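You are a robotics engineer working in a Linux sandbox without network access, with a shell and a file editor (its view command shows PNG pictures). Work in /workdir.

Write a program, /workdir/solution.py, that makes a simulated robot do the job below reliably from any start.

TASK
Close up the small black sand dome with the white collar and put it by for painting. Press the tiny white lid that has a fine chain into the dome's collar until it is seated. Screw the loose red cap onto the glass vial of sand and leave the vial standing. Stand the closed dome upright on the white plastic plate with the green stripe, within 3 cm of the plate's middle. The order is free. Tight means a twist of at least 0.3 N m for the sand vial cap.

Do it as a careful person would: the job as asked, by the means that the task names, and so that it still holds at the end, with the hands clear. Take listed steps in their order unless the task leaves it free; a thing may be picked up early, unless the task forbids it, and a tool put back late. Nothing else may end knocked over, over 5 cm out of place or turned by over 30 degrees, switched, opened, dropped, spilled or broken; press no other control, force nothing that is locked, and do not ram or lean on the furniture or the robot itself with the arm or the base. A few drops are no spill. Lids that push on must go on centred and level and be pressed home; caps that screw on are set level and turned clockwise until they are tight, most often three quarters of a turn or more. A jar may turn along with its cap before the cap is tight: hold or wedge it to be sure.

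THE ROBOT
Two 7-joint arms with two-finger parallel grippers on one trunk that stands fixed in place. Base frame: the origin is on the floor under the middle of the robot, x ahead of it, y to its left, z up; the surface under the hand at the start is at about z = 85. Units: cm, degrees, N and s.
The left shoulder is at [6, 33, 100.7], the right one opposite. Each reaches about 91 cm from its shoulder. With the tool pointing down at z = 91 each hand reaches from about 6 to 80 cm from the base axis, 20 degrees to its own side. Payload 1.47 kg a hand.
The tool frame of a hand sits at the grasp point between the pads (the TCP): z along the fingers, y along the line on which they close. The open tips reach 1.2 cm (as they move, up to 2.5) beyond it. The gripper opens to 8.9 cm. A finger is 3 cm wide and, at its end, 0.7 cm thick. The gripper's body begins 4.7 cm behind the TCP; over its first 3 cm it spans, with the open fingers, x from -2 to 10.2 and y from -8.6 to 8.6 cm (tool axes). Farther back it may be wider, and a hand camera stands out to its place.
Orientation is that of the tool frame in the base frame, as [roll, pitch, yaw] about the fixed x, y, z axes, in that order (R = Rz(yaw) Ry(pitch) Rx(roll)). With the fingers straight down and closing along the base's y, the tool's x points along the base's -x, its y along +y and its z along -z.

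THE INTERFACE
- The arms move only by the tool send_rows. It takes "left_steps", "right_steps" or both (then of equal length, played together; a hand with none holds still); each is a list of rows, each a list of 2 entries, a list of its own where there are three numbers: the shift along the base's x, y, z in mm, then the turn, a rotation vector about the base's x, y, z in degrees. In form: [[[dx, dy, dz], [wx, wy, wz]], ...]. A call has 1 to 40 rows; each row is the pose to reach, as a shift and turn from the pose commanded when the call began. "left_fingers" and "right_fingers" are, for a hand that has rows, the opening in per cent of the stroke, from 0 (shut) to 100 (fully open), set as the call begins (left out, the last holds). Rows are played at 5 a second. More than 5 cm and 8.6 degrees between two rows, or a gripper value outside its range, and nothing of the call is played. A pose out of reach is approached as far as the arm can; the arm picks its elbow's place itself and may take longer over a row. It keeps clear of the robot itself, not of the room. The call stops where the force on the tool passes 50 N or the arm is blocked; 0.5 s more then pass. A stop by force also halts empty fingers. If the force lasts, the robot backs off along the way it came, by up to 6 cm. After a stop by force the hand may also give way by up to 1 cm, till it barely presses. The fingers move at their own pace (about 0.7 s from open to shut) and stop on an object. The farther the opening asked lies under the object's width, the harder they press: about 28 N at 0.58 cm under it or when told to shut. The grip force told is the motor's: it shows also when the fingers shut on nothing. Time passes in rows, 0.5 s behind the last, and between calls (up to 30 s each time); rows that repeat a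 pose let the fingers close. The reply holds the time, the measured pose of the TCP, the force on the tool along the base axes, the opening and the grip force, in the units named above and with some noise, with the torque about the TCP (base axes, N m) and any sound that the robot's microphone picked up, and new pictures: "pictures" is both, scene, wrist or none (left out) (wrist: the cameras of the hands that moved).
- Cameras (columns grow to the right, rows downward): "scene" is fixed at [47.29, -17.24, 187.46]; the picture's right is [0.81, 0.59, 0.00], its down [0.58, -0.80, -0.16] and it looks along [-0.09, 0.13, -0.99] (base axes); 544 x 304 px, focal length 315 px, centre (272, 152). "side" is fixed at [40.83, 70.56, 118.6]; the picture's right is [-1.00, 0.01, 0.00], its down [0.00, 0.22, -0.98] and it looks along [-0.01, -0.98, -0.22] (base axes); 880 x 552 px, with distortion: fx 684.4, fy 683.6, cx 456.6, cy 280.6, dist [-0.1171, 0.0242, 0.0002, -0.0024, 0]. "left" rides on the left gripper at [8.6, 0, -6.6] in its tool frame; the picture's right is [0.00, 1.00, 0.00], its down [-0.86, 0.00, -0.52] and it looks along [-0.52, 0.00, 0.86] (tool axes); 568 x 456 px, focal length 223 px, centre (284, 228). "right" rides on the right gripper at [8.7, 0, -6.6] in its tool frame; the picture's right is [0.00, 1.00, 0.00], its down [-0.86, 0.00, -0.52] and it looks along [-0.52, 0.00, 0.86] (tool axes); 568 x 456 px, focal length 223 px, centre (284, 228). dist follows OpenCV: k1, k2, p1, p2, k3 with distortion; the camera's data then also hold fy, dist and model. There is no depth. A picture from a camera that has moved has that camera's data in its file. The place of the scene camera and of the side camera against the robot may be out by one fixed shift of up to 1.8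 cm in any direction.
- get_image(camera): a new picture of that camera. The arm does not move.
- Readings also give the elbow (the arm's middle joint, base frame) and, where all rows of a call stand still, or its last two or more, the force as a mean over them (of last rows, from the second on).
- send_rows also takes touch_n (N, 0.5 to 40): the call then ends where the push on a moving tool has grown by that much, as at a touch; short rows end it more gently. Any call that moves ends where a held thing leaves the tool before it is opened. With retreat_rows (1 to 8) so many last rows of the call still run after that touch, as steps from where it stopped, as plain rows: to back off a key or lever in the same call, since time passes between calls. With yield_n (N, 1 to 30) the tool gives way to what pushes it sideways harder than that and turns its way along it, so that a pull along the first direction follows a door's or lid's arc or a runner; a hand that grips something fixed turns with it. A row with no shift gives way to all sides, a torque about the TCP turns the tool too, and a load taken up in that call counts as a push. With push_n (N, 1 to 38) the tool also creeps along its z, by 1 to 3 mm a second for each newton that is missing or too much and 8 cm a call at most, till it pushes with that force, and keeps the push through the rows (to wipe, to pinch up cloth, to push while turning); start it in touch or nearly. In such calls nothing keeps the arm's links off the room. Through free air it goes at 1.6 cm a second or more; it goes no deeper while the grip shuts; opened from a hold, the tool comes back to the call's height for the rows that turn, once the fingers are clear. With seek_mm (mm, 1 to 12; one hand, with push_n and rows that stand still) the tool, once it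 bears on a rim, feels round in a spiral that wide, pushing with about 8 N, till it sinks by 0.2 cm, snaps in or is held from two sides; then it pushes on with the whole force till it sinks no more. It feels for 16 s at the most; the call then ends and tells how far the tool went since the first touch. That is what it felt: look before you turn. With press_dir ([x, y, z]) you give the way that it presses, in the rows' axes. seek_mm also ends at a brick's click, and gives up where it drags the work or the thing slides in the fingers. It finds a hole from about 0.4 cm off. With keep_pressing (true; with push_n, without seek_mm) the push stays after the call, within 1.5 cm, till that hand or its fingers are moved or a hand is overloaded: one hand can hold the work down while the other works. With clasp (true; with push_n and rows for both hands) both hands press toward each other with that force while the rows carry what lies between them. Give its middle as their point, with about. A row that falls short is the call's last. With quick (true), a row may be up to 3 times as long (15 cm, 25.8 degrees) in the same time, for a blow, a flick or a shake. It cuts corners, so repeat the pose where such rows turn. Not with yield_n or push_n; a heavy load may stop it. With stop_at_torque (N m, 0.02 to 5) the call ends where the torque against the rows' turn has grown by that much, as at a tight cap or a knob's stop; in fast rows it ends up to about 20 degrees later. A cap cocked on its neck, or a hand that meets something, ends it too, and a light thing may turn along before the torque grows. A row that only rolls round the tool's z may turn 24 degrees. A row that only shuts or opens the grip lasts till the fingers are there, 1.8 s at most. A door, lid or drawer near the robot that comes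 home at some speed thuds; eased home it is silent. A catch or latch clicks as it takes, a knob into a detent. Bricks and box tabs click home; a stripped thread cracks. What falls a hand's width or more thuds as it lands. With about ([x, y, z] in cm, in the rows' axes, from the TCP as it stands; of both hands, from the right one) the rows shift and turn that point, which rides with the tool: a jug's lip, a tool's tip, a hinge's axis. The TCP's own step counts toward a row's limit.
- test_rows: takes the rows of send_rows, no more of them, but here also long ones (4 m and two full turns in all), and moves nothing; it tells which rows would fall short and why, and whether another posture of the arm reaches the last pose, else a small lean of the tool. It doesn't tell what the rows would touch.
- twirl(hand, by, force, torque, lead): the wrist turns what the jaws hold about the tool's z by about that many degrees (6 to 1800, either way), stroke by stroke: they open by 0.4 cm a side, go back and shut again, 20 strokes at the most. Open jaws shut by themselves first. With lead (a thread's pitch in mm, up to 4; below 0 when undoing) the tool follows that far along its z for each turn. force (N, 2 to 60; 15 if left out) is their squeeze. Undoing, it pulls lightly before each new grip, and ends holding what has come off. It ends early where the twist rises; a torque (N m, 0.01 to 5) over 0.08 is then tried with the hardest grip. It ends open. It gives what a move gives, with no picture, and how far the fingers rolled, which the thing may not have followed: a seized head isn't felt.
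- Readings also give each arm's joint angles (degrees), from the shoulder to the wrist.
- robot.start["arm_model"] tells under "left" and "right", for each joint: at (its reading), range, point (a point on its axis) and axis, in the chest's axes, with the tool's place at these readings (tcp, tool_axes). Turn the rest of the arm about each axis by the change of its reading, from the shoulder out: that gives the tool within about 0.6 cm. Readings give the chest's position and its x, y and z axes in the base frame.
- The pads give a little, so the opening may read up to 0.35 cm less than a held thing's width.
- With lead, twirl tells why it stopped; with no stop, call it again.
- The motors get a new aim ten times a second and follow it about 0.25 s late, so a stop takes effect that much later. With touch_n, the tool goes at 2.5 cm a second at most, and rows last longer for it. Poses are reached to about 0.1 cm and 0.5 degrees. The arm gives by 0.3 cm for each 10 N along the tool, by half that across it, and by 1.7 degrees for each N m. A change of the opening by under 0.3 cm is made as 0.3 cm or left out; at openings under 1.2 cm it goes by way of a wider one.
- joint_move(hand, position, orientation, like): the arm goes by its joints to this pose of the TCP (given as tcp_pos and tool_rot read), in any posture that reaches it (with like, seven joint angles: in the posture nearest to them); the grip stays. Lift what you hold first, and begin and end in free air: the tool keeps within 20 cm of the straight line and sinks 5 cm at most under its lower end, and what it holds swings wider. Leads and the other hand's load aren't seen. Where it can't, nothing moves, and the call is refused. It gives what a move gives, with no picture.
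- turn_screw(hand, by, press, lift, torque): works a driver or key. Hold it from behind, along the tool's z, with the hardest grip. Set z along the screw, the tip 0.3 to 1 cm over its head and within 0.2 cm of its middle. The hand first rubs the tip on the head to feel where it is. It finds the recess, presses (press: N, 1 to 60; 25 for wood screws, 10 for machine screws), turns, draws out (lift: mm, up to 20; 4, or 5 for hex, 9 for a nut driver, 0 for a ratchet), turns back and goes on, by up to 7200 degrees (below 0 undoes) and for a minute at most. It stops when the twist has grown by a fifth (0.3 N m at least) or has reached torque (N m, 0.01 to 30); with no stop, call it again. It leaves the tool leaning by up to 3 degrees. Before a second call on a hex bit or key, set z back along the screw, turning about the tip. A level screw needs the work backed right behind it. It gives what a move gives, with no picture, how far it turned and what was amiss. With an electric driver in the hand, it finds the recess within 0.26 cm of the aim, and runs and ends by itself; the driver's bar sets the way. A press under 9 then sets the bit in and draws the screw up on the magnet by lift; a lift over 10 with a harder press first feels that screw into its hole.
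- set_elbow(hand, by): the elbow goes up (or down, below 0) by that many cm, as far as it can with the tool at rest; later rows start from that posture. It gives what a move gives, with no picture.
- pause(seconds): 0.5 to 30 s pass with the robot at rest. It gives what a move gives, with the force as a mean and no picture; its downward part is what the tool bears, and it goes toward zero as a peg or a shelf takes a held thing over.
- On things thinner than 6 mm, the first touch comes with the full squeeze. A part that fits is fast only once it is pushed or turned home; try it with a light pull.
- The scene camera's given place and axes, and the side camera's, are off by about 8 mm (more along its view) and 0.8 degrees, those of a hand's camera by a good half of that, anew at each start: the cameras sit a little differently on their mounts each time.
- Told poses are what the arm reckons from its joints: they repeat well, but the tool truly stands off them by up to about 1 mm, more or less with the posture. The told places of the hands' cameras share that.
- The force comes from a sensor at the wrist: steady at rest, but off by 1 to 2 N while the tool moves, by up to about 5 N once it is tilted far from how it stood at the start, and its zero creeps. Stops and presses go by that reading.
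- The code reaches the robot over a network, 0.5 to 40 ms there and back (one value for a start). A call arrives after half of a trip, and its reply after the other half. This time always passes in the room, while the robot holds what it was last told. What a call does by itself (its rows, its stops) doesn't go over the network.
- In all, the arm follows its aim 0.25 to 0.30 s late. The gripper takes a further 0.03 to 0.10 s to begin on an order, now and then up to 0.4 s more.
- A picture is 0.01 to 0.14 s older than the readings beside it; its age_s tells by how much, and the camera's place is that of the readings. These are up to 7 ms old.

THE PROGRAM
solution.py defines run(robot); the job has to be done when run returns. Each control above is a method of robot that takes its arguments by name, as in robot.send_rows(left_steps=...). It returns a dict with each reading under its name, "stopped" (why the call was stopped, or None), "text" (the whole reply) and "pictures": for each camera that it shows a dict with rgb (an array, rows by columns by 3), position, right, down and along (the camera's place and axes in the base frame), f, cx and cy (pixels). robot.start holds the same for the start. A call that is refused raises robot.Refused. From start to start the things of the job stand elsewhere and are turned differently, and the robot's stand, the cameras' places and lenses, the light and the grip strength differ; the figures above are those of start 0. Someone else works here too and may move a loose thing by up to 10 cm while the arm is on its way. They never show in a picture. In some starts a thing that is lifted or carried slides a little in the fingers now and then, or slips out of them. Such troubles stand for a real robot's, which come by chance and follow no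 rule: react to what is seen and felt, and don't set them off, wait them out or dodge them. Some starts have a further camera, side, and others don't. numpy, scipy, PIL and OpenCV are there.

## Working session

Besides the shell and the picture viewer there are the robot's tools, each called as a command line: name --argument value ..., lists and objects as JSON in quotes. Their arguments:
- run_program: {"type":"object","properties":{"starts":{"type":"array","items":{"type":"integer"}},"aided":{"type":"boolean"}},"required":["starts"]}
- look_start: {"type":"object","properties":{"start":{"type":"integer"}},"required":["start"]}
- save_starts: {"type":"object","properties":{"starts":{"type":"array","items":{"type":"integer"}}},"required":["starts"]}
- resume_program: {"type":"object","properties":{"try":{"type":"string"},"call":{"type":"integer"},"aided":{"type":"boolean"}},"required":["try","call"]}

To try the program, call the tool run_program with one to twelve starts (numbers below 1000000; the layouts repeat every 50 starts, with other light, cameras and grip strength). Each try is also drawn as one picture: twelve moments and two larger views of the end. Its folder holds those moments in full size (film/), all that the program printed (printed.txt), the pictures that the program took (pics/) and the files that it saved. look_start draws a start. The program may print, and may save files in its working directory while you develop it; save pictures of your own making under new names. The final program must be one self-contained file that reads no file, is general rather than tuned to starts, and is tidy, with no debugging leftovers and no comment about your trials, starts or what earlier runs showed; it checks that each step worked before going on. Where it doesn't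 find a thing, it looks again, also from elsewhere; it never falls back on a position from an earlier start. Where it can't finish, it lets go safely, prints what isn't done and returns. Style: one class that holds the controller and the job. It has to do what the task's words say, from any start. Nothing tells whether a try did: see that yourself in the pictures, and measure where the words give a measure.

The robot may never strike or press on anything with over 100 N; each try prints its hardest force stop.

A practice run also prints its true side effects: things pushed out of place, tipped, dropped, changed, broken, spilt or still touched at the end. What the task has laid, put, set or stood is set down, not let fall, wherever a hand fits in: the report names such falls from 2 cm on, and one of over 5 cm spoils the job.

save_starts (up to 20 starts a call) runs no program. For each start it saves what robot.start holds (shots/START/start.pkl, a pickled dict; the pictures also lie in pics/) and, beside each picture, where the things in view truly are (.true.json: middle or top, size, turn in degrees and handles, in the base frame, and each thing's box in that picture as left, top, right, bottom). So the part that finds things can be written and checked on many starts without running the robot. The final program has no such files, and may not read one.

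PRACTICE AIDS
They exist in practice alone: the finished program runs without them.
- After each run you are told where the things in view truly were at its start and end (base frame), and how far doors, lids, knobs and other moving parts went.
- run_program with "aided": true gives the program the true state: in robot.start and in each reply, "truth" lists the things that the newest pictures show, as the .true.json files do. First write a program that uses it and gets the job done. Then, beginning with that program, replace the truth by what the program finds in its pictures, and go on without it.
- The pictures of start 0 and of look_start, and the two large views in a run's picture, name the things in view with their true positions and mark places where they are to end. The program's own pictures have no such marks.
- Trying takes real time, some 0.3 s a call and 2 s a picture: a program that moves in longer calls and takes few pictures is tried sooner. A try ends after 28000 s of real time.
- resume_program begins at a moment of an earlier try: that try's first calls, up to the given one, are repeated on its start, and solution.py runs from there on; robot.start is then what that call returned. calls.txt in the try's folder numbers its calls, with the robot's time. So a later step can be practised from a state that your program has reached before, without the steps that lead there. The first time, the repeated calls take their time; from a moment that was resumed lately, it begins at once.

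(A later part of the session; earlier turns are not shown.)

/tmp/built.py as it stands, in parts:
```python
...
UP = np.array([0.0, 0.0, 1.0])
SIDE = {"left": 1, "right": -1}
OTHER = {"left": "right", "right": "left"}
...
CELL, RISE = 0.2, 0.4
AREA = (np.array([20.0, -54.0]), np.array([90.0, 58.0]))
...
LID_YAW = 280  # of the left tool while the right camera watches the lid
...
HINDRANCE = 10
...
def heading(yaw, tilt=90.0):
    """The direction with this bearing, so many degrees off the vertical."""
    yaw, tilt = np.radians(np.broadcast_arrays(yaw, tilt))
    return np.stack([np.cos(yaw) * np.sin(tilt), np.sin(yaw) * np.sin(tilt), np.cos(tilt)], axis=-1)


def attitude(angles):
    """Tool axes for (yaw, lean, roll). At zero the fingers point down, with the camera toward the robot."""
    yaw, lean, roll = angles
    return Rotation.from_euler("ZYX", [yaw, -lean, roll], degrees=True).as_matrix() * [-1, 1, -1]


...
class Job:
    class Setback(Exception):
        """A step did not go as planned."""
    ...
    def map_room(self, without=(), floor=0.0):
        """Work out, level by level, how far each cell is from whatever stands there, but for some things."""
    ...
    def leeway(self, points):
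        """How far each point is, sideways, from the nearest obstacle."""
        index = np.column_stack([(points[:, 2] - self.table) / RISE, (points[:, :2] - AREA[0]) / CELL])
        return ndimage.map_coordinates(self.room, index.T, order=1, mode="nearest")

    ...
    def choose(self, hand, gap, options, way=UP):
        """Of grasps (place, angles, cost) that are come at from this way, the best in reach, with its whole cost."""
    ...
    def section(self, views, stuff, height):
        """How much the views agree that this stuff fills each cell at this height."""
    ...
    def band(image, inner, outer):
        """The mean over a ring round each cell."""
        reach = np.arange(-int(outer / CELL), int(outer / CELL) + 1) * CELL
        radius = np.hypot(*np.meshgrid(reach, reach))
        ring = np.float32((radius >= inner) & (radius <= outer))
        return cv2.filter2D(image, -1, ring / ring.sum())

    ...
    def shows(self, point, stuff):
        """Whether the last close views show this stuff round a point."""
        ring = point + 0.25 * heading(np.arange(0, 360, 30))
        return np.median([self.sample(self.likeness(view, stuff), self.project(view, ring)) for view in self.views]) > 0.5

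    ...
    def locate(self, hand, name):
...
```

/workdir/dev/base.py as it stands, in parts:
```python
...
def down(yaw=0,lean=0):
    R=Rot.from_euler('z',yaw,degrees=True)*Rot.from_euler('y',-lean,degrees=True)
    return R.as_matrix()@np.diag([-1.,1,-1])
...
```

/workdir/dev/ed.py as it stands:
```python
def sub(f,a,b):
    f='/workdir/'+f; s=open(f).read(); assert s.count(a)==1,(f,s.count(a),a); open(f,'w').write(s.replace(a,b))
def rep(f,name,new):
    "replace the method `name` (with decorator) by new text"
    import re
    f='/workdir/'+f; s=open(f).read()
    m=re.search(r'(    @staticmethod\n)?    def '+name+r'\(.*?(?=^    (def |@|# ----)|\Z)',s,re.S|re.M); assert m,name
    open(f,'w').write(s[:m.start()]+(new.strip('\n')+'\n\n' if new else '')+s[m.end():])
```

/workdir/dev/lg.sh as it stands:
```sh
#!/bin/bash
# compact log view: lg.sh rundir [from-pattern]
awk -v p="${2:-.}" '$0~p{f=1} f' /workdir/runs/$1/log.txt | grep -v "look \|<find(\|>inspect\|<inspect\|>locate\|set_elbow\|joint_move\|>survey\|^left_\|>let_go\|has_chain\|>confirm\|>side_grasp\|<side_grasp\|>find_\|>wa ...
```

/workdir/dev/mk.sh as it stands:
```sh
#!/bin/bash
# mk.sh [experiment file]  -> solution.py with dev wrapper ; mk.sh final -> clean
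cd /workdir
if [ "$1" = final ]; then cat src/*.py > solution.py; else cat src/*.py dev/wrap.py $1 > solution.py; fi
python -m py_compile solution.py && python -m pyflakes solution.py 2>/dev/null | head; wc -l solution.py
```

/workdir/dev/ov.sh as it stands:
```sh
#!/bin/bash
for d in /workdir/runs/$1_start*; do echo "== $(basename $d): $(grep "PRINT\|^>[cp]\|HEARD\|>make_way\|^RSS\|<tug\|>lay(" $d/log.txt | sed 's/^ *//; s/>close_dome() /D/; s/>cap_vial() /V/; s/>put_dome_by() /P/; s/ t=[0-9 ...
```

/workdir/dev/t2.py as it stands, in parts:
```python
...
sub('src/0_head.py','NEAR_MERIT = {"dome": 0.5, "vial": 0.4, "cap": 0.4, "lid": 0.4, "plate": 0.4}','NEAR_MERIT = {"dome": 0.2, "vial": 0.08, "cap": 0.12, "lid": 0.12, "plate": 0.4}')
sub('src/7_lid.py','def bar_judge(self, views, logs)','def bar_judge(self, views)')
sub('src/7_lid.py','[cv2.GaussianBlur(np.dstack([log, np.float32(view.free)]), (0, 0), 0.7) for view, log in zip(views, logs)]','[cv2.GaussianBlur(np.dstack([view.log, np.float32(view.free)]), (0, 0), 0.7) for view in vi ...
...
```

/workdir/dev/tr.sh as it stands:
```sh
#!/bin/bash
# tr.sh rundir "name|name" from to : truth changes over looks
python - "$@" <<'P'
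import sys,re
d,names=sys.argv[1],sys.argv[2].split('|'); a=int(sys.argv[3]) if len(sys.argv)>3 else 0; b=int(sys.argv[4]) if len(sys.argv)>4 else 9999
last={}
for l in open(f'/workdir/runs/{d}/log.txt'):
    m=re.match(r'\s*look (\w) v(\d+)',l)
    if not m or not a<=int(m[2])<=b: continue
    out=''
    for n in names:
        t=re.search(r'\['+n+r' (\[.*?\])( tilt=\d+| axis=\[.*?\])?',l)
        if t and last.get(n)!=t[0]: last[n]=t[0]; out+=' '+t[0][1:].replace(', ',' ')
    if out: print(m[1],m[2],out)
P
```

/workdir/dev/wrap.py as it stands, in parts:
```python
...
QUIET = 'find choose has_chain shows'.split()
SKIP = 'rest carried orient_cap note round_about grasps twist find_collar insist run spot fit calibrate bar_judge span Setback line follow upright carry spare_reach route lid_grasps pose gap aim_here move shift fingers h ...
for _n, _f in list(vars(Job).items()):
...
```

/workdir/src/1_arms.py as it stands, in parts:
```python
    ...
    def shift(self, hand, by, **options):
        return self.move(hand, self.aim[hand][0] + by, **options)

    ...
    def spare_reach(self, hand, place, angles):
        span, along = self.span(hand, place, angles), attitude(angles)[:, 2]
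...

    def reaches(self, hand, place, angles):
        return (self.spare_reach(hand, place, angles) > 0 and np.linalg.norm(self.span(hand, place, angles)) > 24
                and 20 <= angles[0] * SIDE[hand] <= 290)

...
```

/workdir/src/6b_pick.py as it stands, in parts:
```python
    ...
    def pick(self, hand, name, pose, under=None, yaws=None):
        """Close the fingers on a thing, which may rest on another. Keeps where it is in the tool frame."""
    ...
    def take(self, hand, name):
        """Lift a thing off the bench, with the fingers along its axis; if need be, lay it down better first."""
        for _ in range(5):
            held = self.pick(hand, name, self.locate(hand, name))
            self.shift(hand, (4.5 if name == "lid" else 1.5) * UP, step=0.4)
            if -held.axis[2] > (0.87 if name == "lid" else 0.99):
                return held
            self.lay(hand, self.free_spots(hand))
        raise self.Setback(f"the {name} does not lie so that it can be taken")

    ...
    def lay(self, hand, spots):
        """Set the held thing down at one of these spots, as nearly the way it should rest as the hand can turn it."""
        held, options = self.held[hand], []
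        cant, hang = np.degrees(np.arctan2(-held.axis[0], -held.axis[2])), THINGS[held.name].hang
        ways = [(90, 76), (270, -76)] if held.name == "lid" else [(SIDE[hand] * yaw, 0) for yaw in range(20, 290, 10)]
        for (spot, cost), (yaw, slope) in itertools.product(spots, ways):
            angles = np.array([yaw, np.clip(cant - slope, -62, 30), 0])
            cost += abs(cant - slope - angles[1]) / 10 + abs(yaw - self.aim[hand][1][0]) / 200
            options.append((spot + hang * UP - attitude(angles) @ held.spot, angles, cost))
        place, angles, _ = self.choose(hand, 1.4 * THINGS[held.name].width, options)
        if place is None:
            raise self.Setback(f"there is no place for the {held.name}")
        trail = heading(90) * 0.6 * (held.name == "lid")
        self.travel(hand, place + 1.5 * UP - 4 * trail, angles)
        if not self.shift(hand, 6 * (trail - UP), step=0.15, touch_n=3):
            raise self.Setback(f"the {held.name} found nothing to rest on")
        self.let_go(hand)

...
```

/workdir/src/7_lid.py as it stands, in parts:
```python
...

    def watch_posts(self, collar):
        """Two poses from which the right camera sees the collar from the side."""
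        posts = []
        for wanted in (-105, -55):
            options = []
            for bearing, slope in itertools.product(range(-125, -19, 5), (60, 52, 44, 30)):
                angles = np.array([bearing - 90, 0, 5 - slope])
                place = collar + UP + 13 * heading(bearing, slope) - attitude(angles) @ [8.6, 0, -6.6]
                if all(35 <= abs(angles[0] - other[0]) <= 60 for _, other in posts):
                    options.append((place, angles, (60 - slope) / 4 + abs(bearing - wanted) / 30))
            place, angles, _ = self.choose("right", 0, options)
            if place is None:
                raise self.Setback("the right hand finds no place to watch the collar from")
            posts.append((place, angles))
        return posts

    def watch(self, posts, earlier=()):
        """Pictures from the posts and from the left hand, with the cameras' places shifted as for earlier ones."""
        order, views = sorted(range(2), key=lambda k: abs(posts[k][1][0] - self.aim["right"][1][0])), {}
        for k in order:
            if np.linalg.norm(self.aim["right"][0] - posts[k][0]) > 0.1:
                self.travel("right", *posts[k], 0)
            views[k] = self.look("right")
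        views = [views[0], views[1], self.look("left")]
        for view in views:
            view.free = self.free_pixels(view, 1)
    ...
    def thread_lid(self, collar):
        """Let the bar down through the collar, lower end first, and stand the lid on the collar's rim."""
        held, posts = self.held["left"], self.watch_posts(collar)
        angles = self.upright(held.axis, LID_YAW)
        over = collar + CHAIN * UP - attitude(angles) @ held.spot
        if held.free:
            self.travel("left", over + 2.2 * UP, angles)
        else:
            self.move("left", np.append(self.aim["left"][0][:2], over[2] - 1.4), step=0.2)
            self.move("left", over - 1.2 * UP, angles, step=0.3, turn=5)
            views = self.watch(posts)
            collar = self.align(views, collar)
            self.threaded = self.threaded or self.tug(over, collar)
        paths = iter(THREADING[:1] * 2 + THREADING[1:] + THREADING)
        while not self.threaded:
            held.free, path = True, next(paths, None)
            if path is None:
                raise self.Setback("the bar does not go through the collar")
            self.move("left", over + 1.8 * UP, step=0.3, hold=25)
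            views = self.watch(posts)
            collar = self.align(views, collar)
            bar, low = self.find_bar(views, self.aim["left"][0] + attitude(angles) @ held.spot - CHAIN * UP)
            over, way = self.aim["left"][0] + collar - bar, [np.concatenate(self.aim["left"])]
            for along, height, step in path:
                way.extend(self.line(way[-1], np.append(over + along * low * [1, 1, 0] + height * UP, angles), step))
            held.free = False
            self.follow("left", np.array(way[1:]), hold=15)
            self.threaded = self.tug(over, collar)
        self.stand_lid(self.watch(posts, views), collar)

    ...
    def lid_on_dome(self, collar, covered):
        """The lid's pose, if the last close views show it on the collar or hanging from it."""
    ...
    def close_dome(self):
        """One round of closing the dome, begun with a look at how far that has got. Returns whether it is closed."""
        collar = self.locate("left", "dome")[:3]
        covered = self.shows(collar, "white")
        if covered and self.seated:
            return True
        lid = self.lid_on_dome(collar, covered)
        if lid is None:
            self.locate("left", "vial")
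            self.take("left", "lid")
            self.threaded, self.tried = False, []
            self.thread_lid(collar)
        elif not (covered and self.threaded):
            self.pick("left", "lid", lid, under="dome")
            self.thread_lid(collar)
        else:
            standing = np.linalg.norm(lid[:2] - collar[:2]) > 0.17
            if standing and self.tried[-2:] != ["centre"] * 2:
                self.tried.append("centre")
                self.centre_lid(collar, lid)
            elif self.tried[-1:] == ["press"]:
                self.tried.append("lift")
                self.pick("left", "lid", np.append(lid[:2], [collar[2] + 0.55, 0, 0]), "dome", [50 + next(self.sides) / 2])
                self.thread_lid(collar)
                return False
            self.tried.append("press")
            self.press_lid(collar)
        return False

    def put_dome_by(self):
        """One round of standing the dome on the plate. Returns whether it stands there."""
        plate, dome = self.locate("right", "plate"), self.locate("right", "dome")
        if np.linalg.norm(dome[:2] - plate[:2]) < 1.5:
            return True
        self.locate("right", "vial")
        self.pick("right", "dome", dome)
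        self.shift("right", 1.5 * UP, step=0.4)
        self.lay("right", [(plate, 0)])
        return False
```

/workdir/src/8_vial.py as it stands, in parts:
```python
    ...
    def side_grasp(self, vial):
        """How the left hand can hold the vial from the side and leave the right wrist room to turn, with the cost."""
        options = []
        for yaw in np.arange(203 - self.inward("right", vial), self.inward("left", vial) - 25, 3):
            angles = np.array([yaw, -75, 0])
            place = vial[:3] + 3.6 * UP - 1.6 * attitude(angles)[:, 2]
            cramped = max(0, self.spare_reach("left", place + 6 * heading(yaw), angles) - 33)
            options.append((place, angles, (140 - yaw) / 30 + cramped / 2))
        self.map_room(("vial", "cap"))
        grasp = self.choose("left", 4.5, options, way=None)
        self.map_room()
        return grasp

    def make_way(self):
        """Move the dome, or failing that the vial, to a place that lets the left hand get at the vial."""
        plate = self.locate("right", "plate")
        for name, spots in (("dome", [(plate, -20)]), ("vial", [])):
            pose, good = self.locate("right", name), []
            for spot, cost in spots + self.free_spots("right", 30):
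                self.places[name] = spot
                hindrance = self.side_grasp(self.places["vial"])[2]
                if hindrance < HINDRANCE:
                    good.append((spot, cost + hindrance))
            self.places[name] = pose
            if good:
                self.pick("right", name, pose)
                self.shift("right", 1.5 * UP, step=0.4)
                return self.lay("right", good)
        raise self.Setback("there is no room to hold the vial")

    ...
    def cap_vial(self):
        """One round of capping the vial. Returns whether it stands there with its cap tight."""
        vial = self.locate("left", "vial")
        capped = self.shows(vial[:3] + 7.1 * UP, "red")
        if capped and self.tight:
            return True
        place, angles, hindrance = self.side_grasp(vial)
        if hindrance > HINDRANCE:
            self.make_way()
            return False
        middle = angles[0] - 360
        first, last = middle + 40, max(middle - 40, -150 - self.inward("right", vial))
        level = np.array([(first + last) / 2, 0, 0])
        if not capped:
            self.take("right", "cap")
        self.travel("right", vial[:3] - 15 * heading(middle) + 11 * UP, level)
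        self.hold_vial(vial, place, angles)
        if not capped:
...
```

```bash
cd /workdir/dev; cat > t.py <<'E'
from ed import *
sub('src/1_arms.py','''    def reaches(self, hand, place, angles):''','''    def ease(self, hand, place, height=5):
        """The reach that a hand has to spare over a place on the bench, with its fingers down."""
        return self.spare_reach(hand, np.append(place[:2], self.table + height), np.zeros(3))

    def reaches(self, hand, place, angles):''')
rep('src/6b_pick.py','take','''
    def lift(self, hand, name, pose):
        held = self.pick(hand, name, pose)
        self.shift(hand, (4.5 if name == "lid" else 1.5) * UP, step=0.4)
        return held

    def take(self, hand, name):
        """Lift a thing off the bench, with the fingers along its axis; if need be, lay it down better first."""
        for _ in range(5):
            pose = self.locate(hand, name)
            if self.ease(hand, pose) < min(0, self.ease(OTHER[hand], pose)):
                self.carry(name, [])
            elif -self.lift(hand, name, pose).axis[2] > (0.87 if name == "lid" else 0.99):
                return
            else:
                self.lay(hand, self.free_spots(hand, pose))
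        raise self.Setback(f"the {name} does not lie so that it can be taken")

    def carry(self, name, spots):
        """Move a thing to the best of these spots or, if no hand reaches both, to where either hand can get it."""
        within = {hand: [(spot, cost) for spot, cost in spots if self.ease(hand, spot) > 1] for hand in SIDE}
        hand = max(("right", "left"), key=lambda hand: (min(self.ease(hand, self.places[name]), 2), bool(within[hand])))
        pose = self.locate(hand, name)
        self.lift(hand, name, pose)
        self.lay(hand, within[hand] or self.free_spots(hand, pose))

    def make_way(self, hindrance, **offers):
        """Move the first of these things that has a spot, on offer or free, at which the hindrance is small."""
        for name in filter(self.places.__contains__, offers):
            pose, good = self.places[name], []
            for spot, cost in offers[name] + self.free_spots("right", pose, 30):
                self.places[name] = spot
                good.append((spot, cost, hindrance()))
            self.places[name] = pose
            self.map_room()
            good = [(spot, cost + left) for spot, cost, left in good if left < HINDRANCE / 2]
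            if good:
                return self.carry(name, good)
        raise self.Setback("there is no room to work in")
''')
rep('src/6b_pick.py','free_spots','''
    def free_spots(self, hand, origin, count=6):
        """Bare places on the bench, each with a cost for the way there, for what stands near and for the reach."""
        bare = self.band(self.section(self.overview["left"] + self.overview["right"], "wood", 0), 0, 5)[::15, ::15]
        spots = np.array([[*AREA[0] + cell * 15 * CELL, self.table] for cell in np.argwhere(bare > 0.8)]).reshape(-1, 3)
        costs = (np.linalg.norm(spots - origin[:3], axis=1) / 15 - self.leeway(spots).clip(0, 9) / 1.5
                 + np.linalg.norm(spots[:, :2] - [48, 12 * SIDE[hand]], axis=1) / 10
                 + [sum(max(0, 4 - self.ease(side, spot)) for side in SIDE) / 2 for spot in spots])
        return [(spots[k], costs[k]) for k in np.argsort(costs)[:count]]
''')
sub('src/6b_pick.py','''        ways = [(90, 76), (270, -76)] if held.name == "lid" else [(SIDE[hand] * yaw, 0) for yaw in range(20, 290, 10)]
        for (spot, cost), (yaw, slope) in itertools.product(spots, ways):
            angles = np.array([yaw, np.clip(cant - slope, -62, 30), 0])
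            cost += abs(cant - slope - angles[1]) / 10 + abs(yaw - self.aim[hand][1][0]) / 200''','''        ways = [(90, 76), (270, -76)] if held.name == "lid" else [(yaw, 0) for yaw in range(20, 290, 10)]
        for (spot, cost), (yaw, slope) in itertools.product(spots, ways):
            angles = np.array([SIDE[hand] * yaw, np.clip(cant - slope, -62, 30), 0])
            cost += abs(cant - slope - angles[1]) / 10 + abs(angles[0] - self.aim[hand][1][0]) / 200''')
sub('src/6b_pick.py','trail = heading(90) * 0.6','trail = heading(90 * SIDE[hand]) * 0.6')
sub('src/9_run.py','self.free_spots(hand))','self.free_spots(hand, self.aim[hand][0]))')
rep('src/7_lid.py','watch_posts','''
    def watch_posts(self, collar):
        """Two poses from which the right camera sees the collar from the side, with their cost."""
        posts, total = [], 0
        for wanted in (-105, -55):
            options = []
            for bearing, slope in itertools.product(range(-125, -19, 5), (60, 52, 44, 30)):
                angles = np.array([bearing - 90, 0, 5 - slope])
                place = collar + UP + 13 * heading(bearing, slope) - attitude(angles) @ [8.6, 0, -6.6]
                if all(35 <= abs(angles[0] - other[0]) <= 60 for _, other in posts):
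                    options.append((place, angles, (60 - slope) / 4 + abs(bearing - wanted) / 30))
            place, angles, cost = self.choose("right", 0, options)
            if place is None:
                return [], cost
            posts, total = posts + [(place, angles)], total + cost
        return posts, total

    def dome_hindrance(self):
        """The cost of working on the dome where it stands."""
        collar = np.append(self.places["dome"][:2], self.table + 4.35)
        self.map_room(("dome",))
        cost = self.choose("left", 2.5, [(collar + 2.7 * UP, np.array([LID_YAW, 0, 0]), 0)])[2]
        self.map_room()
        return cost + self.watch_posts(collar)[1] / 2 + 10 * max(0, 1.5 - self.ease("left", collar, 12))
''')
sub('src/7_lid.py','''        held, posts = self.held["left"], self.watch_posts(collar)
''','''        held, (posts, _) = self.held["left"], self.watch_posts(collar)
        if not posts:
            raise self.Setback("the right hand finds no place to watch the collar from")
''')
sub('src/7_lid.py','''        if lid is None:
            self.locate("left", "vial")
            self.take("left", "lid")
''','''        if self.dome_hindrance() > HINDRANCE:
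            self.make_way(self.dome_hindrance, dome=[])
        elif lid is None:
            self.take("left", "lid")
''')
sub('src/7_lid.py','''        collar = self.locate("left", "dome")[:3]
        covered = self.shows(collar, "white")
        if covered and self.seated:
            return True
        lid = self.lid_on_dome(collar, covered)
''','''        collar = self.locate("left", "dome")[:3]
        covered = self.shows(collar, "white")
        if covered and self.seated:
            return True
        lid = self.lid_on_dome(collar, covered)
        if lid is None:
            self.locate("left", "vial")
''')
sub('src/7_lid.py','''        self.pick("right", "dome", dome)
        self.shift("right", 1.5 * UP, step=0.4)
        self.lay("right", [(plate, 0)])
''','''        self.carry("dome", [(plate, 0)])
''')
rep('src/8_vial.py','make_way','')
sub('src/8_vial.py','''            options.append((place, angles, (140 - yaw) / 30 + cramped / 2))''','''            options.append((place, angles, (140 - yaw) / 30 + cramped / 2 + 20 * max(0, -self.ease("right", vial, 12))))''')
sub('src/8_vial.py','''            self.make_way()
''','''            self.make_way(lambda: self.side_grasp(self.places["vial"])[2], dome=[(self.locate("right", "plate"), -20)], vial=[])
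''')
E
python t.py; cd ..; sed -i "s/^SKIP = 'rest /SKIP = 'ease lift rest /" dev/wrap.py; dev/mk.sh; grep -h "<side_grasp" runs/04[3-7]_start*/log.txt | awk -F, '{print $NF}' | sed 's/) ([0-9.]*s)//g' | sort -n | uniq -c | awk '{printf "%s ",$2}'
```

```text
1368 solution.py
1.11 1.12 1.18 1.21 1.40 1.41 1.43 1.44 1.51 1.53 1.61 1.71 1.74 1.81 1.93 2.01 2.11 2.12 2.17 2.21 2.22 2.31 2.33 2.35 2.37 2.38 2.40 2.41 2.42 2.47 2.48 2.69 2.76 2.85 3.09 3.11 3.20 3.43 3.44 3.67 4.56 4.70 5.71 7.53 7.70 12.66 16.47 22.51 29.13 30.74 37.80 49.29 58.20 77.03 77.41 77.96 85.32 94.38 94.42 95.31 109.07 115.90 126.65 132.93 139.11 140.09 143.20 143.50 145.85 152.73 155.70 156.08 177.85 180.66 190.77 196.94 208.10 214.01 241.27 241.76 256.56 290.47 335.42 348.25 353.04 353.18 355.36 367.17 370.78 385.75 397.66 398.12 408.95 427.10 450.03 453.45 456.23 472.63 476.61 476.95 501.42 518.10 523.28 524.41 538.28 539.14 563.83 611.51 631.65 675.33 822.91 
```

```bash
cd /workdir; sed -i 's/if left < HINDRANCE \/ 2\]/if left < 0.8 * HINDRANCE]/' src/6b_pick.py; dev/mk.sh
```

```text
1368 solution.py
```

run_program --starts '[54,65,66,67,68,69,70,71]' --aided true

```text
start 54: the program ran to its end; ended at 666 s after 273 calls; force stops 0; side effects: none; picture: runs/048_start54/film.png
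truly, at the start (base frame, cm): sand dome middle [54.8, 8.5, 87.2], turned -120.0 degrees; sand vial middle [42.8, -21.9, 88.3], turned 72.0 degrees; styrene plate middle [44.4, -5.7, 85.2], turned 5.0 degrees; sand vial cap middle [56.0, -18.0, 85.5], turned -90.0 degrees; brass wire offcut middle [61.0, 1.5, 85.2], turned -88.0 degrees; pin vice middle [61.7, -10.3, 85.4], turned 84.0 degrees; needle file middle [61.7, 38.5, 85.1], turned -86.0 degrees; ruled memo pad middle [69.7, 18.5, 85.2], turned -128.0 degrees; fine paint brush middle [64.9, -22.4, 85.3], turned 82.0 degrees; red marking pen middle [68.7, 27.6, 85.3], turned 136.0 degrees; steam dome middle [74.4, 15.6, 89.4], turned -124.0 degrees; lid chain toggle middle [71.9, 20.4, 85.6], turned to -9.2 degrees (shut 0.0, open 110.0)
truly, at the end (base frame, cm): sand dome middle [44.4, -5.6, 87.5], turned -140.0 degrees; sand vial middle [42.8, -21.8, 88.3], turned 71.0 degrees; styrene plate middle [44.4, -5.7, 85.2], turned 5.0 degrees; sand vial cap middle [42.8, -21.8, 91.4], turned -86.0 degrees; needle file middle [61.7, 38.5, 85.1], turned -86.0 degrees; sanding block middle [66.0, -40.0, 86.5], turned -82.0 degrees; chained dome lid middle [44.4, -5.6, 89.5], turned -86.0 degrees; lid chain toggle middle [44.3, -5.8, 86.5], turned to -0.1 degrees (shut 0.0, open 110.0)
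truly, parts that move: lid chain toggle turns from 0 (shut) to 110 (open) degrees: -9.2 at the start, -9.8 to 13.9 on the way, -0.1 at the end; smokebox door turns from 0 (shut) to 100 (open) degrees: 0 at the start, 0 to 0 on the way, 0 at the end; first driving wheels turns from 0 (shut) to 360 (open) degrees: -0 at the start, -0 to -0 on the way, -0 at the end; parts box lid turns from 0 (shut) to 105 (open) degrees: -0 at the start, -0 to -0 on the way, -0 at the end; first lid chain link turns from 0 (shut) to 110 (open) degrees: -44.6 at the start, -44.9 to -44.6 on the way, -44.7 at the end
All done.

start 65: the program ran to its end; ended at 911 s after 388 calls; force stops 0; side effects: none; picture: runs/048_start65/film.png
truly, at the start (base frame, cm): sand dome middle [45.1, -0.7, 87.2], turned -54.0 degrees; sand vial middle [54.5, -1.6, 88.3], turned 179.0 degrees; styrene plate middle [42.5, -34.1, 85.2], turned -8.0 degrees; sand vial cap middle [56.0, -18.0, 85.5], turned -90.0 degrees; pin vice middle [61.7, -10.3, 85.4], turned 84.0 degrees; fine paint brush middle [64.9, -22.4, 85.3], turned 82.0 degrees; brass wire offcut middle [61.0, 1.5, 85.2], turned -88.0 degrees; soft dusting brush middle [69.5, -24.0, 85.5], turned 96.0 degrees
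truly, at the end (base frame, cm): sand dome middle [42.5, -34.0, 87.5], turned -52.0 degrees; sand vial middle [54.4, -1.7, 88.3], turned -180.0 degrees; styrene plate middle [42.5, -34.1, 85.2], turned -8.0 degrees; chained dome lid middle [42.6, -34.1, 89.5], turned -122.0 degrees; lid chain toggle middle [42.4, -34.2, 86.6], turned to -5.4 degrees (shut 0.0, open 110.0); needle file middle [61.7, 38.5, 85.1], turned -86.0 degrees; sanding block middle [66.0, -40.0, 86.5], turned -82.0 degrees; silicone lid mould middle [68.0, 40.0, 86.6], turned -90.0 degrees
truly, parts that move: lid chain toggle turns from 0 (shut) to 110 (open) degrees: -9.2 at the start, -85 to 13.4 on the way, -5.4 at the end; locomotive bell turns from 0 (shut) to 50 (open) degrees: 0 at the start, 0 to 0 on the way, 0 at the end; smokebox door turns from 0 (shut) to 100 (open) degrees: 0 at the start, 0 to 0 on the way, 0 at the end; parts box lid turns from 0 (shut) to 105 (open) degrees: -0 at the start, -0 to -0 on the way, -0 at the end
All done.

start 66: the program ran to its end; ended at 636 s after 257 calls; force stops 0; side effects: none; picture: runs/048_start66/film.png
truly, at the start (base frame, cm): sand dome middle [41.8, -5.2, 87.2], turned 130.0 degrees; sand vial middle [51.0, 12.7, 88.3], turned -172.0 degrees; styrene plate middle [38.7, -17.4, 85.2], turned -2.0 degrees; sand vial cap middle [51.0, -23.0, 85.5], turned -90.0 degrees; pin vice middle [56.7, -15.3, 85.4], turned 84.0 degrees; brass wire offcut middle [56.0, -3.5, 85.2], turned -88.0 degrees; fine paint brush middle [59.9, -27.3, 85.3], turned 82.0 degrees; needle file middle [56.7, 33.5, 85.1], turned -86.0 degrees; engine black jar lid middle [70.0, -18.0, 88.8], turned -90.0 degrees; ruled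 memo pad middle [64.7, 13.5, 85.2], turned -128.0 degrees; red marking pen middle [63.7, 22.6, 85.3], turned 136.0 degrees
truly, at the end (base frame, cm): sand dome middle [38.7, -17.2, 87.5], turned 131.0 degrees; sand vial middle [50.9, 12.7, 88.3], turned -173.0 degrees; styrene plate middle [38.7, -17.4, 85.2], turned -2.0 degrees; chained dome lid middle [38.7, -17.2, 89.5], turned -99.0 degrees; needle file middle [56.7, 33.5, 85.1], turned -86.0 degrees; lid blank middle [58.0, 44.0, 85.5], turned -90.0 degrees; sand vial cap middle [50.9, 12.7, 91.4], turned -68.0 degrees; sanding block middle [61.0, -45.0, 86.5], turned -82.0 degrees; lid blank middle [59.5, 48.5, 85.5], turned -90.0 degrees; raw lid casting middle [58.0, 53.5, 85.7], turned -90.0 degrees; fine paint brush middle [59.9, -27.3, 85.3], turned 82.0 degrees; silicone lid mould middle [63.0, 35.0, 86.6], turned -90.0 degrees; raw lid casting middle [59.5, 57.5, 85.7], turned -90.0 degrees; part-a bottle cap middle [71.5, 45.0, 95.8], turned -80.0 degrees; soft dusting brush middle [64.5, -29.0, 85.5], turned 96.0 degrees; pin vice middle [56.7, -15.3, 85.4], turned 84.0 degrees
truly, parts that move: parts box lid turns from 0 (shut) to 105 (open) degrees: -0 at the start, -0 to -0 on the way, -0 at the end; leading wheels turns from 0 (shut) to 360 (open) degrees: -0 at the start, -0 to -0 on the way, -0 at the end; smokebox door turns from 0 (shut) to 100 (open) degrees: 0 at the start, 0 to 0 on the way, 0 at the end; lid chain toggle turns from 0 (shut) to 110 (open) degrees: -9.2 at the start, -10.2 to 43.2 on the way, 0.7 at the end; first lid chain link turns from 0 (shut) to 110 (open) degrees: -43.2 at the start, -43.2 to -43 on the way, -43 at the end
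All done.

start 67: the program ran to its end; ended at 680 s after 277 calls; force stops 0; side effects: none; picture: runs/048_start67/film.png
truly, at the start (base frame, cm): sand dome middle [44.7, 7.1, 87.2], turned -101.0 degrees; sand vial middle [58.1, 7.2, 88.3], turned 52.0 degrees; styrene plate middle [43.6, -17.9, 85.2], turned 31.0 degrees; sand vial cap middle [56.0, -23.0, 85.5], turned -90.0 degrees; pin vice middle [61.7, -15.3, 85.4], turned 84.0 degrees; brass wire offcut middle [61.0, -3.5, 85.2], turned -88.0 degrees; needle file middle [61.7, 33.5, 85.1], turned -86.0 degrees; fine paint brush middle [65.0, -27.3, 85.3], turned 82.0 degrees; red marking pen middle [68.7, 22.6, 85.3], turned 136.0 degrees; ruled memo pad middle [69.7, 13.5, 85.2], turned -128.0 degrees; silicone lid mould middle [68.0, 35.0, 86.6], turned -90.0 degrees; engine black jar lid middle [75.0, -18.0, 88.8], turned -90.0 degrees; soft dusting brush middle [69.5, -29.0, 85.5], turned 96.0 degrees
truly, at the end (base frame, cm): sand dome middle [45.0, -27.6, 87.5], turned -99.0 degrees; sand vial middle [58.1, 7.3, 88.3], turned 50.0 degrees; styrene plate middle [44.8, -27.6, 85.2], turned 27.0 degrees; chained dome lid middle [45.0, -27.7, 89.5], turned -111.0 degrees; needle file middle [61.7, 33.5, 85.1], turned -86.0 degrees; lid blank middle [63.0, 44.0, 85.5], turned -90.0 degrees; lid blank middle [64.5, 48.5, 85.5], turned -90.0 degrees; sanding block middle [66.0, -45.0, 86.5], turned -82.0 degrees; raw lid casting middle [63.0, 53.5, 85.7], turned -90.0 degrees; fine paint brush middle [65.0, -27.3, 85.3], turned 82.0 degrees
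truly, parts that move: lid chain toggle turns from 0 (shut) to 110 (open) degrees: -9.2 at the start, -30 to 14.6 on the way, -1.2 at the end; leading wheels turns from 0 (shut) to 360 (open) degrees: -0 at the start, -0 to -0 on the way, -0 at the end; parts box lid turns from 0 (shut) to 105 (open) degrees: -0 at the start, -0 to -0 on the way, -0 at the end; first lid chain link turns from 0 (shut) to 110 (open) degrees: -43 at the start, -46.6 to -43 on the way, -43.2 at the end
All done.

start 68: the program ran to its end; ended at 664 s after 273 calls; force stops 0; side effects: none; picture: runs/048_start68/film.png
truly, at the start (base frame, cm): sand dome middle [40.3, 7.2, 87.2], turned -152.0 degrees; sand vial middle [56.3, -30.1, 88.3], turned -57.0 degrees; styrene plate middle [43.5, -34.0, 85.2], turned -87.0 degrees; brass wire offcut middle [61.0, -3.5, 85.2], turned -88.0 degrees; sand vial cap middle [56.0, -23.0, 85.5], turned -90.0 degrees; ruled memo pad middle [69.7, 13.5, 85.2], turned -128.0 degrees; needle file middle [61.7, 33.5, 85.1], turned -86.0 degrees; red marking pen middle [68.7, 22.6, 85.3], turned 136.0 degrees; pin vice middle [61.7, -15.3, 85.4], turned 84.0 degrees; steam dome middle [74.4, 10.6, 89.4], turned -124.0 degrees; lid chain toggle middle [71.9, 15.4, 85.6], turned to -9.2 degrees (shut 0.0, open 110.0); chained dome lid middle [73.6, 16.3, 86.0], turned 19.0 degrees; fine paint brush middle [64.9, -27.4, 85.3], turned 82.0 degrees; small parts bag middle [72.4, 21.4, 85.2]; glue cap middle [77.2, 18.7, 92.0], turned -78.0 degrees
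truly, at the end (base frame, cm): sand dome middle [43.6, -33.9, 87.5], turned -148.0 degrees; sand vial middle [56.2, -30.1, 88.3], turned -56.0 degrees; styrene plate middle [43.5, -34.0, 85.2], turned -87.0 degrees; chained dome lid middle [43.6, -33.9, 89.6], turned -115.0 degrees; lid chain toggle middle [43.5, -34.1, 86.7], turned to -110.0 degrees (shut 0.0, open 110.0); sand vial cap middle [56.2, -30.1, 91.4], turned -105.0 degrees; needle file middle [61.7, 33.5, 85.1], turned -86.0 degrees; sanding block middle [66.0, -45.0, 86.5], turned -82.0 degrees; fine paint brush middle [64.9, -27.4, 85.3], turned 82.0 degrees
truly, parts that move: lid chain toggle turns from 0 (shut) to 110 (open) degrees: -9.2 at the start, -110 to 13.5 on the way, -110 at the end; smokebox door turns from 0 (shut) to 100 (open) degrees: 0 at the start, 0 to 0 on the way, 0 at the end; locomotive bell turns from 0 (shut) to 50 (open) degrees: 0 at the start, 0 to 0 on the way, 0 at the end; leading wheels turns from 0 (shut) to 360 (open) degrees: -0 at the start, -0 to -0 on the way, -0 at the end; parts box lid turns from 0 (shut) to 105 (open) degrees: -0 at the start, -0 to -0 on the way, -0 at the end; first lid chain link turns from 0 (shut) to 110 (open) degrees: -44.7 at the start, -58.1 to -44.6 on the way, -44.6 at the end; bench lamp switch turns from -24 (shut) to 24 (open) degrees: 24 at the start, 24 to 24 on the way, 24 at the end; second driving wheels turns from 0 (shut) to 360 (open) degrees: -0 at the start, -0 to -0 on the way, -0 at the end
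All done.

start 69: the program ran to its end; ended at 670 s after 278 calls; force stops 0; side effects: none; picture: runs/048_start69/film.png
truly, at the start (base frame, cm): sand dome middle [41.2, 9.4, 87.2], turned -169.0 degrees; sand vial middle [46.1, 17.9, 88.3], turned 99.0 degrees; styrene plate middle [42.3, -8.2, 85.2], turned -163.0 degrees; sand vial cap middle [51.0, -18.0, 85.5], turned -90.0 degrees; pin vice middle [56.7, -10.3, 85.4], turned 84.0 degrees; fine paint brush middle [59.9, -22.3, 85.3], turned 82.0 degrees; soft dusting brush middle [64.5, -24.0, 85.5], turned 96.0 degrees; engine black jar lid middle [70.0, -13.0, 88.8], turned -90.0 degrees; engine black paint jar middle [70.0, -13.0, 87.0], turned -90.0 degrees; needle file middle [56.7, 38.5, 85.1], turned -86.0 degrees; ruled memo pad middle [64.7, 18.5, 85.2], turned -128.0 degrees; red marking pen middle [63.7, 27.6, 85.3], turned 136.0 degrees; steam dome middle [69.4, 15.6, 89.4], turned -124.0 degrees
truly, at the end (base frame, cm): sand dome middle [36.8, -12.2, 87.5], turned -166.0 degrees; sand vial middle [46.2, 17.9, 88.3], turned 99.0 degrees; styrene plate middle [36.6, -12.2, 85.2], turned -162.0 degrees; sand vial cap middle [46.2, 17.9, 91.4], turned -68.0 degrees; chained dome lid middle [36.8, -12.2, 89.6], turned -107.0 degrees; needle file middle [56.7, 38.5, 85.1], turned -86.0 degrees; lid blank middle [58.0, 49.0, 85.5], turned -90.0 degrees; sanding block middle [61.0, -40.0, 86.5], turned -82.0 degrees; silicone lid mould middle [63.0, 40.0, 86.6], turned -90.0 degrees; lid blank middle [59.5, 53.5, 85.5], turned -90.0 degrees; raw lid casting middle [58.0, 58.5, 85.7], turned -90.0 degrees; fine paint brush middle [59.9, -22.3, 85.3], turned 82.0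 degrees; red marking pen middle [63.7, 27.6, 85.3], turned 136.0 degrees; part-a bottle cap middle [71.5, 50.0, 95.8], turned -80.0 degrees; raw lid casting middle [59.5, 62.5, 85.7], turned -90.0 degrees
truly, parts that move: parts box lid turns from 0 (shut) to 105 (open) degrees: -0 at the start, -0 to -0 on the way, -0 at the end; locomotive bell turns from 0 (shut) to 50 (open) degrees: 0 at the start, 0 to 0 on the way, 0 at the end; smokebox door turns from 0 (shut) to 100 (open) degrees: 0 at the start, 0 to 0 on the way, 0 at the end; first driving wheels turns from 0 (shut) to 360 (open) degrees: -0 at the start, -0 to -0 on the way, -0 at the end; lid chain toggle turns from 0 (shut) to 110 (open) degrees: -9.2 at the start, -33.9 to 18.2 on the way, -0.1 at the end
All done.

start 70: the program ran to its end; ended at 647 s after 263 calls; force stops 0; side effects: none; picture: runs/048_start70/film.png
truly, at the start (base frame, cm): sand dome middle [43.5, -0.6, 87.2], turned -80.0 degrees; sand vial middle [50.1, -30.8, 88.3], turned -161.0 degrees; styrene plate middle [39.8, -38.4, 85.2], turned 166.0 degrees; sand vial cap middle [51.0, -23.0, 85.5], turned -90.0 degrees; pin vice middle [56.7, -15.3, 85.4], turned 84.0 degrees; fine paint brush middle [59.9, -27.3, 85.3], turned 82.0 degrees; soft dusting brush middle [64.5, -29.0, 85.5], turned 96.0 degrees; sanding block middle [61.0, -45.0, 86.5], turned -82.0 degrees; engine black jar lid middle [70.0, -18.0, 88.8], turned -90.0 degrees; steam dome middle [69.4, 10.6, 89.4], turned -124.0 degrees; ruled memo pad middle [64.7, 13.5, 85.2], turned -128.0 degrees; engine black paint jar middle [70.0, -18.0, 87.0], turned -90.0 degrees; glue cap middle [72.2, 18.7, 92.0], turned -78.0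 degrees; chained dome lid middle [68.6, 16.3, 86.0], turned 19.0 degrees; red marking pen middle [63.7, 22.6, 85.3], turned 136.0 degrees
truly, at the end (base frame, cm): sand dome middle [39.9, -38.3, 87.5], turned -76.0 degrees; sand vial middle [49.9, -30.7, 88.3], turned -166.0 degrees; styrene plate middle [39.8, -38.4, 85.2], turned 166.0 degrees; chained dome lid middle [39.9, -38.3, 89.5], turned -109.0 degrees; sand vial cap middle [49.9, -30.7, 91.4], turned -99.0 degrees; needle file middle [56.7, 33.5, 85.1], turned -86.0 degrees; lid blank middle [58.0, 44.0, 85.5], turned -90.0 degrees; sanding block middle [61.0, -45.0, 86.5], turned -82.0 degrees; lid blank middle [59.5, 48.5, 85.5], turned -90.0 degrees; raw lid casting middle [58.0, 53.5, 85.7], turned -90.0 degrees; fine paint brush middle [59.9, -27.3, 85.3], turned 82.0 degrees; silicone lid mould middle [63.0, 35.0, 86.6], turned -90.0 degrees; raw lid casting middle [59.5, 57.5, 85.7], turned -90.0 degrees; part-a bottle cap middle [71.5, 45.0, 95.8], turned -80.0 degrees; soft dusting brush middle [64.5, -29.0, 85.5], turned 96.0 degrees; pin vice middle [56.7, -15.3, 85.4], turned 84.0 degrees
truly, parts that move: parts box lid turns from 0 (shut) to 105 (open) degrees: -0 at the start, -0 to -0 on the way, -0 at the end; lid chain toggle turns from 0 (shut) to 110 (open) degrees: -9.2 at the start, -43.7 to 10.7 on the way, -43.7 at the end; smokebox door turns from 0 (shut) to 100 (open) degrees: 0 at the start, 0 to 0 on the way, 0 at the end; leading wheels turns from 0 (shut) to 360 (open) degrees: -0 at the start, -0 to -0 on the way, -0 at the end; first lid chain link turns from 0 (shut) to 110 (open) degrees: -44.1 at the start, -49.3 to -44.1 on the way, -46 at the end; second lid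 chain link turns from 0 (shut) to 110 (open) degrees: 0.5 at the start, -0 to 0.5 on the way, -0 at the end; bench lamp switch turns from -24 (shut) to 24 (open) degrees: 24 at the start, 24 to 24 on the way, 24 at the end
All done.

start 71: the program ran to its end; ended at 700 s after 292 calls; force stops 0; side effects: none; picture: runs/048_start71/film.png
truly, at the start (base frame, cm): sand dome middle [44.2, 6.0, 87.2], turned -97.0 degrees; sand vial middle [51.4, -17.8, 88.3], turned 148.0 degrees; styrene plate middle [34.9, -20.3, 85.2], turned 62.0 degrees; pin vice middle [56.7, -5.3, 85.4], turned 84.0 degrees; sand vial cap middle [51.0, -13.0, 85.5], turned -90.0 degrees; ruled memo pad middle [64.7, 23.5, 85.2], turned -128.0 degrees; steam dome middle [69.4, 20.6, 89.4], turned -124.0 degrees; fine paint brush middle [59.9, -17.3, 85.3], turned 82.0 degrees; red marking pen middle [63.7, 32.6, 85.3], turned 136.0 degrees; chained dome lid middle [68.6, 26.3, 86.0], turned 19.0 degrees; glue cap middle [72.2, 28.7, 92.0], turned -78.0 degrees; small parts bag middle [67.4, 31.4, 85.2]; needle file middle [56.7, 43.5, 85.1], turned -86.0 degrees; engine black jar lid middle [70.0, -8.0, 88.8], turned -90.0 degrees; soft dusting brush middle [64.5, -19.0, 85.5], turned 96.0 degrees; glue bottle middle [72.2, 28.7, 89.1], turned -78.0 degrees
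truly, at the end (base frame, cm): sand dome middle [35.1, -20.1, 87.5], turned -96.0 degrees; sand vial middle [51.4, -17.7, 88.3], turned 148.0 degrees; styrene plate middle [34.9, -20.3, 85.2], turned 62.0 degrees; chained dome lid middle [35.1, -20.2, 89.5], turned -108.0 degrees; sand vial cap middle [51.4, -17.7, 91.4], turned -147.0 degrees; needle file middle [56.7, 43.5, 85.1], turned -86.0 degrees; sanding block middle [61.0, -35.0, 86.5], turned -82.0 degrees; lid blank middle [58.0, 54.0, 85.5], turned -90.0 degrees; silicone lid mould middle [63.0, 45.0, 86.6], turned -90.0 degrees; red marking pen middle [63.7, 32.6, 85.3], turned 136.0 degrees; lid blank middle [59.5, 58.5, 85.5], turned -90.0 degrees; bench rag middle [64.3, -52.3, 85.1], its own corners [[56.7, -44.6, 85.1], [57.8, -60.4, 85.2], [71.5, -59.7, 85.1], [70.4, -44.0, 85.1]], 100% lying open; raw lid casting middle [58.0, 63.5, 85.7], turned -90.0 degrees; fine paint brush middle [59.9, -17.3, 85.3], turned 82.0 degrees
truly, parts that move: near coupling rod turns from 0 (shut) to 360 (open) degrees: 0 at the start, 0 to 0 on the way, 0 at the end; first driving wheels turns from 0 (shut) to 360 (open) degrees: -0 at the start, -0 to -0 on the way, -0 at the end; smokebox door turns from 0 (shut) to 100 (open) degrees: 0 at the start, 0 to 0 on the way, 0 at the end; leading wheels turns from 0 (shut) to 360 (open) degrees: -0 at the start, -0 to -0 on the way, -0 at the end; parts box lid turns from 0 (shut) to 105 (open) degrees: -0 at the start, -0 to -0 on the way, -0 at the end; lid chain toggle turns from 0 (shut) to 110 (open) degrees: -9.2 at the start, -29.3 to 16 on the way, 1.5 at the end; bench lamp switch turns from -24 (shut) to 24 (open) degrees: 24 at the start, 24 to 24 on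 the way, 24 at the end
All done.
```

```bash
cd /workdir; dev/ov.sh 048 | cut -c1-700; for s in 65 67; do dev/tr.sh 048_start$s "cap" | tail -2; done
```

```text
== 048_start54: D#27 tugT D#89 HEARD snap D#125 V#133 V#205 P#212 lay#252 P#256 All done. RSS 299 CPU 90.728173175 
== 048_start65: D#27 tugF tugT D#109 D#150 HEARD snap D#182 V#190 Setback: (right hand): the held thing left the tool V#211 V#285 P#294 lay#331 Setback: (right hand): the held thing left the tool P#334 lay#368 P#372 All done. RSS 297 CPU 108.646012668 
== 048_start66: D#25 tugT D#82 Setback: (left hand): the held thing left the tool D#100 HEARD snap D#115 V#124 V#194 P#200 lay#236 P#240 All done. RSS 298 CPU 99.384719756 
== 048_start67: D#25 tugT D#86 HEARD snap D#129 V#137 V#209 P#215 lay#257 P#261 All done. RSS 299 CPU 93.618780934 
== 048_start68: D#26 tugT D#87 Setback: (left hand): the held thing left the tool D#102 D#123 V#131 V#205 P#211 lay#254 P#258 All done. RSS 300 CPU 94.696920237 
== 048_start69: D#26 tugT D#87 Setback: (left hand): the held thing left the tool D#104 D#125 V#133 V#208 P#214 lay#257 P#261 All done. RSS 298 CPU 100.193755908 
== 048_start70: D#24 tugT D#78 HEARD snap D#108 V#116 V#191 P#197 lay#243 P#247 All done. RSS 299 CPU 97.976820107 
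== 048_start71: D#27 tugT D#85 HEARD snap D#127 V#135 V#209 P#215 lay#263 P#268 All done. RSS 298 CPU 97.920064716 
r 278  cap [54.4 -1.7 91.4] tilt=1
l 288  cap [54.4 -1.7 91.4] tilt=0
r 201  cap [58.1 7.2 91.4] tilt=0
l 211  cap [58.1 7.3 91.4] tilt=0
```

```bash
cd /workdir; dev/lg.sh 048_start68 ">close_dome.. #87" 150 | head -48; dev/tr.sh 048_start68 "lid|dome" 80 280
```

```text
>close_dome() #87 t=250
 <locate = [40.19 7. 89.54]
 <shows([40.19 7. 89.54],white) = True
 <lid_on_dome = [40.17 7.32 90.26 97.4 0. ]
 >dome_hindrance() #96 t=267
 <choose(left,2.50,(([40.19 7. 92.19],[280 0 0],0))) = ([40.19 7. 92.19],[280 0 0],0.00)
 <choose(right,0,<88>) = ([30.37 3.58 93.2 ],[-195 0 -55],0.00)
 <choose(right,0,<24>) = ([36.5 -2.72 93.2 ],[-145 0 -55],0.00)
 <dome_hindrance = 0.00
 >centre_lid([40.19 7. 89.54],[40.17 7.32 90.26 97.4 0. ]) #96 t=267
 >pick(left,lid,[40.17 7.32 90.26 97.4 0. ]) #96 t=267
 <choose(left,1.96,grasps) = ([40.17 7.32 92.39],[143. -0. 0.],0.00)
 mv l #98 [40.12, 7.34, 92.74] [143. -0. 0.] F [0.3, 0.3, 0.0] Tz 0.0 g 1.9 0.0 
 mv l #99 [40.15, 7.33, 92.36] [143. -0. 0.] F [0.3, 0.2, 0.4] Tz 0.01 g 1.9 0.1 
 STOP 100 stopped in row 4 (left hand): the held thing left the tool; the commanded pose is now the measured one
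 mv l #100 [40.14, 7.3, 92.34] [143. 0. 0.] F [0.2, 0.4, 0.4] Tz 0.0 g 1.22 1.2 stop [45 -5 -8 130 -1 55 1] [40.2 7.3 92.4 143. -0. 0. ] clock: 280.8
 !pick Setback('stopped in row 4 (left hand): the held thing left the tool; the commanded pose is now the measured one') #100
 !centre_lid Setback('stopped in row 4 (left hand): the held thing left the tool; the commanded pose is now the measured one') #100
 !close_dome Setback('stopped in row 4 (left hand): the held thing left the tool; the commanded pose is now the measured one') #100
PRINT Setback: stopped in row 4 (left hand): the held thing left the tool; the commanded pose is now the measured one
>recover() #100 t=281
 >unwind(right) #100 t=281
 >unwind(left) #102 t=285
>close_dome() #102 t=285
 <locate = [40.35 7.13 89.61]
 <shows([40.35 7.13 89.61],white) = True
 <lid_on_dome = [40.33 7.09 90.09 255.28 0. ]
 >dome_hindrance() #110 t=301
 <choose(left,2.50,(([40.35 7.13 92.19],[280 0 0],0))) = ([40.35 7.13 92.19],[280 0 0],0.00)
 <choose(right,0,<88>) = ([30.53 3.71 93.2 ],[-195 0 -55],0.00)
 <choose(right,0,<24>) = ([36.66 -2.59 93.2 ],[-145 0 -55],0.00)
 <dome_hindrance = 0.00
 >press_lid([40.35 7.13 89.61]) #110 t=301
 mv l #113 [40.41, 7.07, 92.9] [143. -0. 0.] F [-0.4, -0.1, 0.9] Tz 0.01 g 0.0 21.7 stop 
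 mv l #116 [40.51, 6.9, 92.94] [143. -1. 0.] F [-0.2, 0.3, 2.3] Tz 0.01 g 0.0 22.2 stop 
 mv l #119 [40.81, 6.58, 92.94] [143. -2. 0.] F [0.0, 0.3, 2.1] Tz 0.0 g 0.0 21.2 stop 
 mv l #122 [40.42, 7.15, 92.83] [143. -0. 0.] F [0.1, 0.1, 0.2] Tz 0.01 g 0.0 21.9 stop 
<close_dome = False
>close_dome() #123 t=338
 <locate = [40.55 7.04 89.58]
 <shows([40.55 7.04 89.58],white) = True
<close_dome = True
>cap_vial() #131 t=355
 <locate = [56.29 -30.2 85.08]
 <shows([56.29 -30.2 92.18],red) = False
 <choose(left,4.50,<26>) = ([55.99 -28.68 89.09],[101.19 -75. 0. ],1.29)
 >take(right,cap) #138 t=369
 <locate = [55.97 -23.05 85.6]
r 80  lid [40.4 7.3 91.1] tilt=1 dome [40.3 7.1 87.2] tilt=0
l 90  lid [40.2 7.4 89.8] tilt=0 dome [40.2 7.1 87.2] tilt=0
l 104  lid [40.3 7.2 89.6] tilt=24 dome [40.4 7.3 87.2] tilt=0
l 125  lid [40.5 7.1 89.5] tilt=16 dome [40.6 7.2 87.2] tilt=0
r 260  lid [43.6 -33.9 89.6] tilt=1 dome [43.6 -33.9 87.5] tilt=1
```

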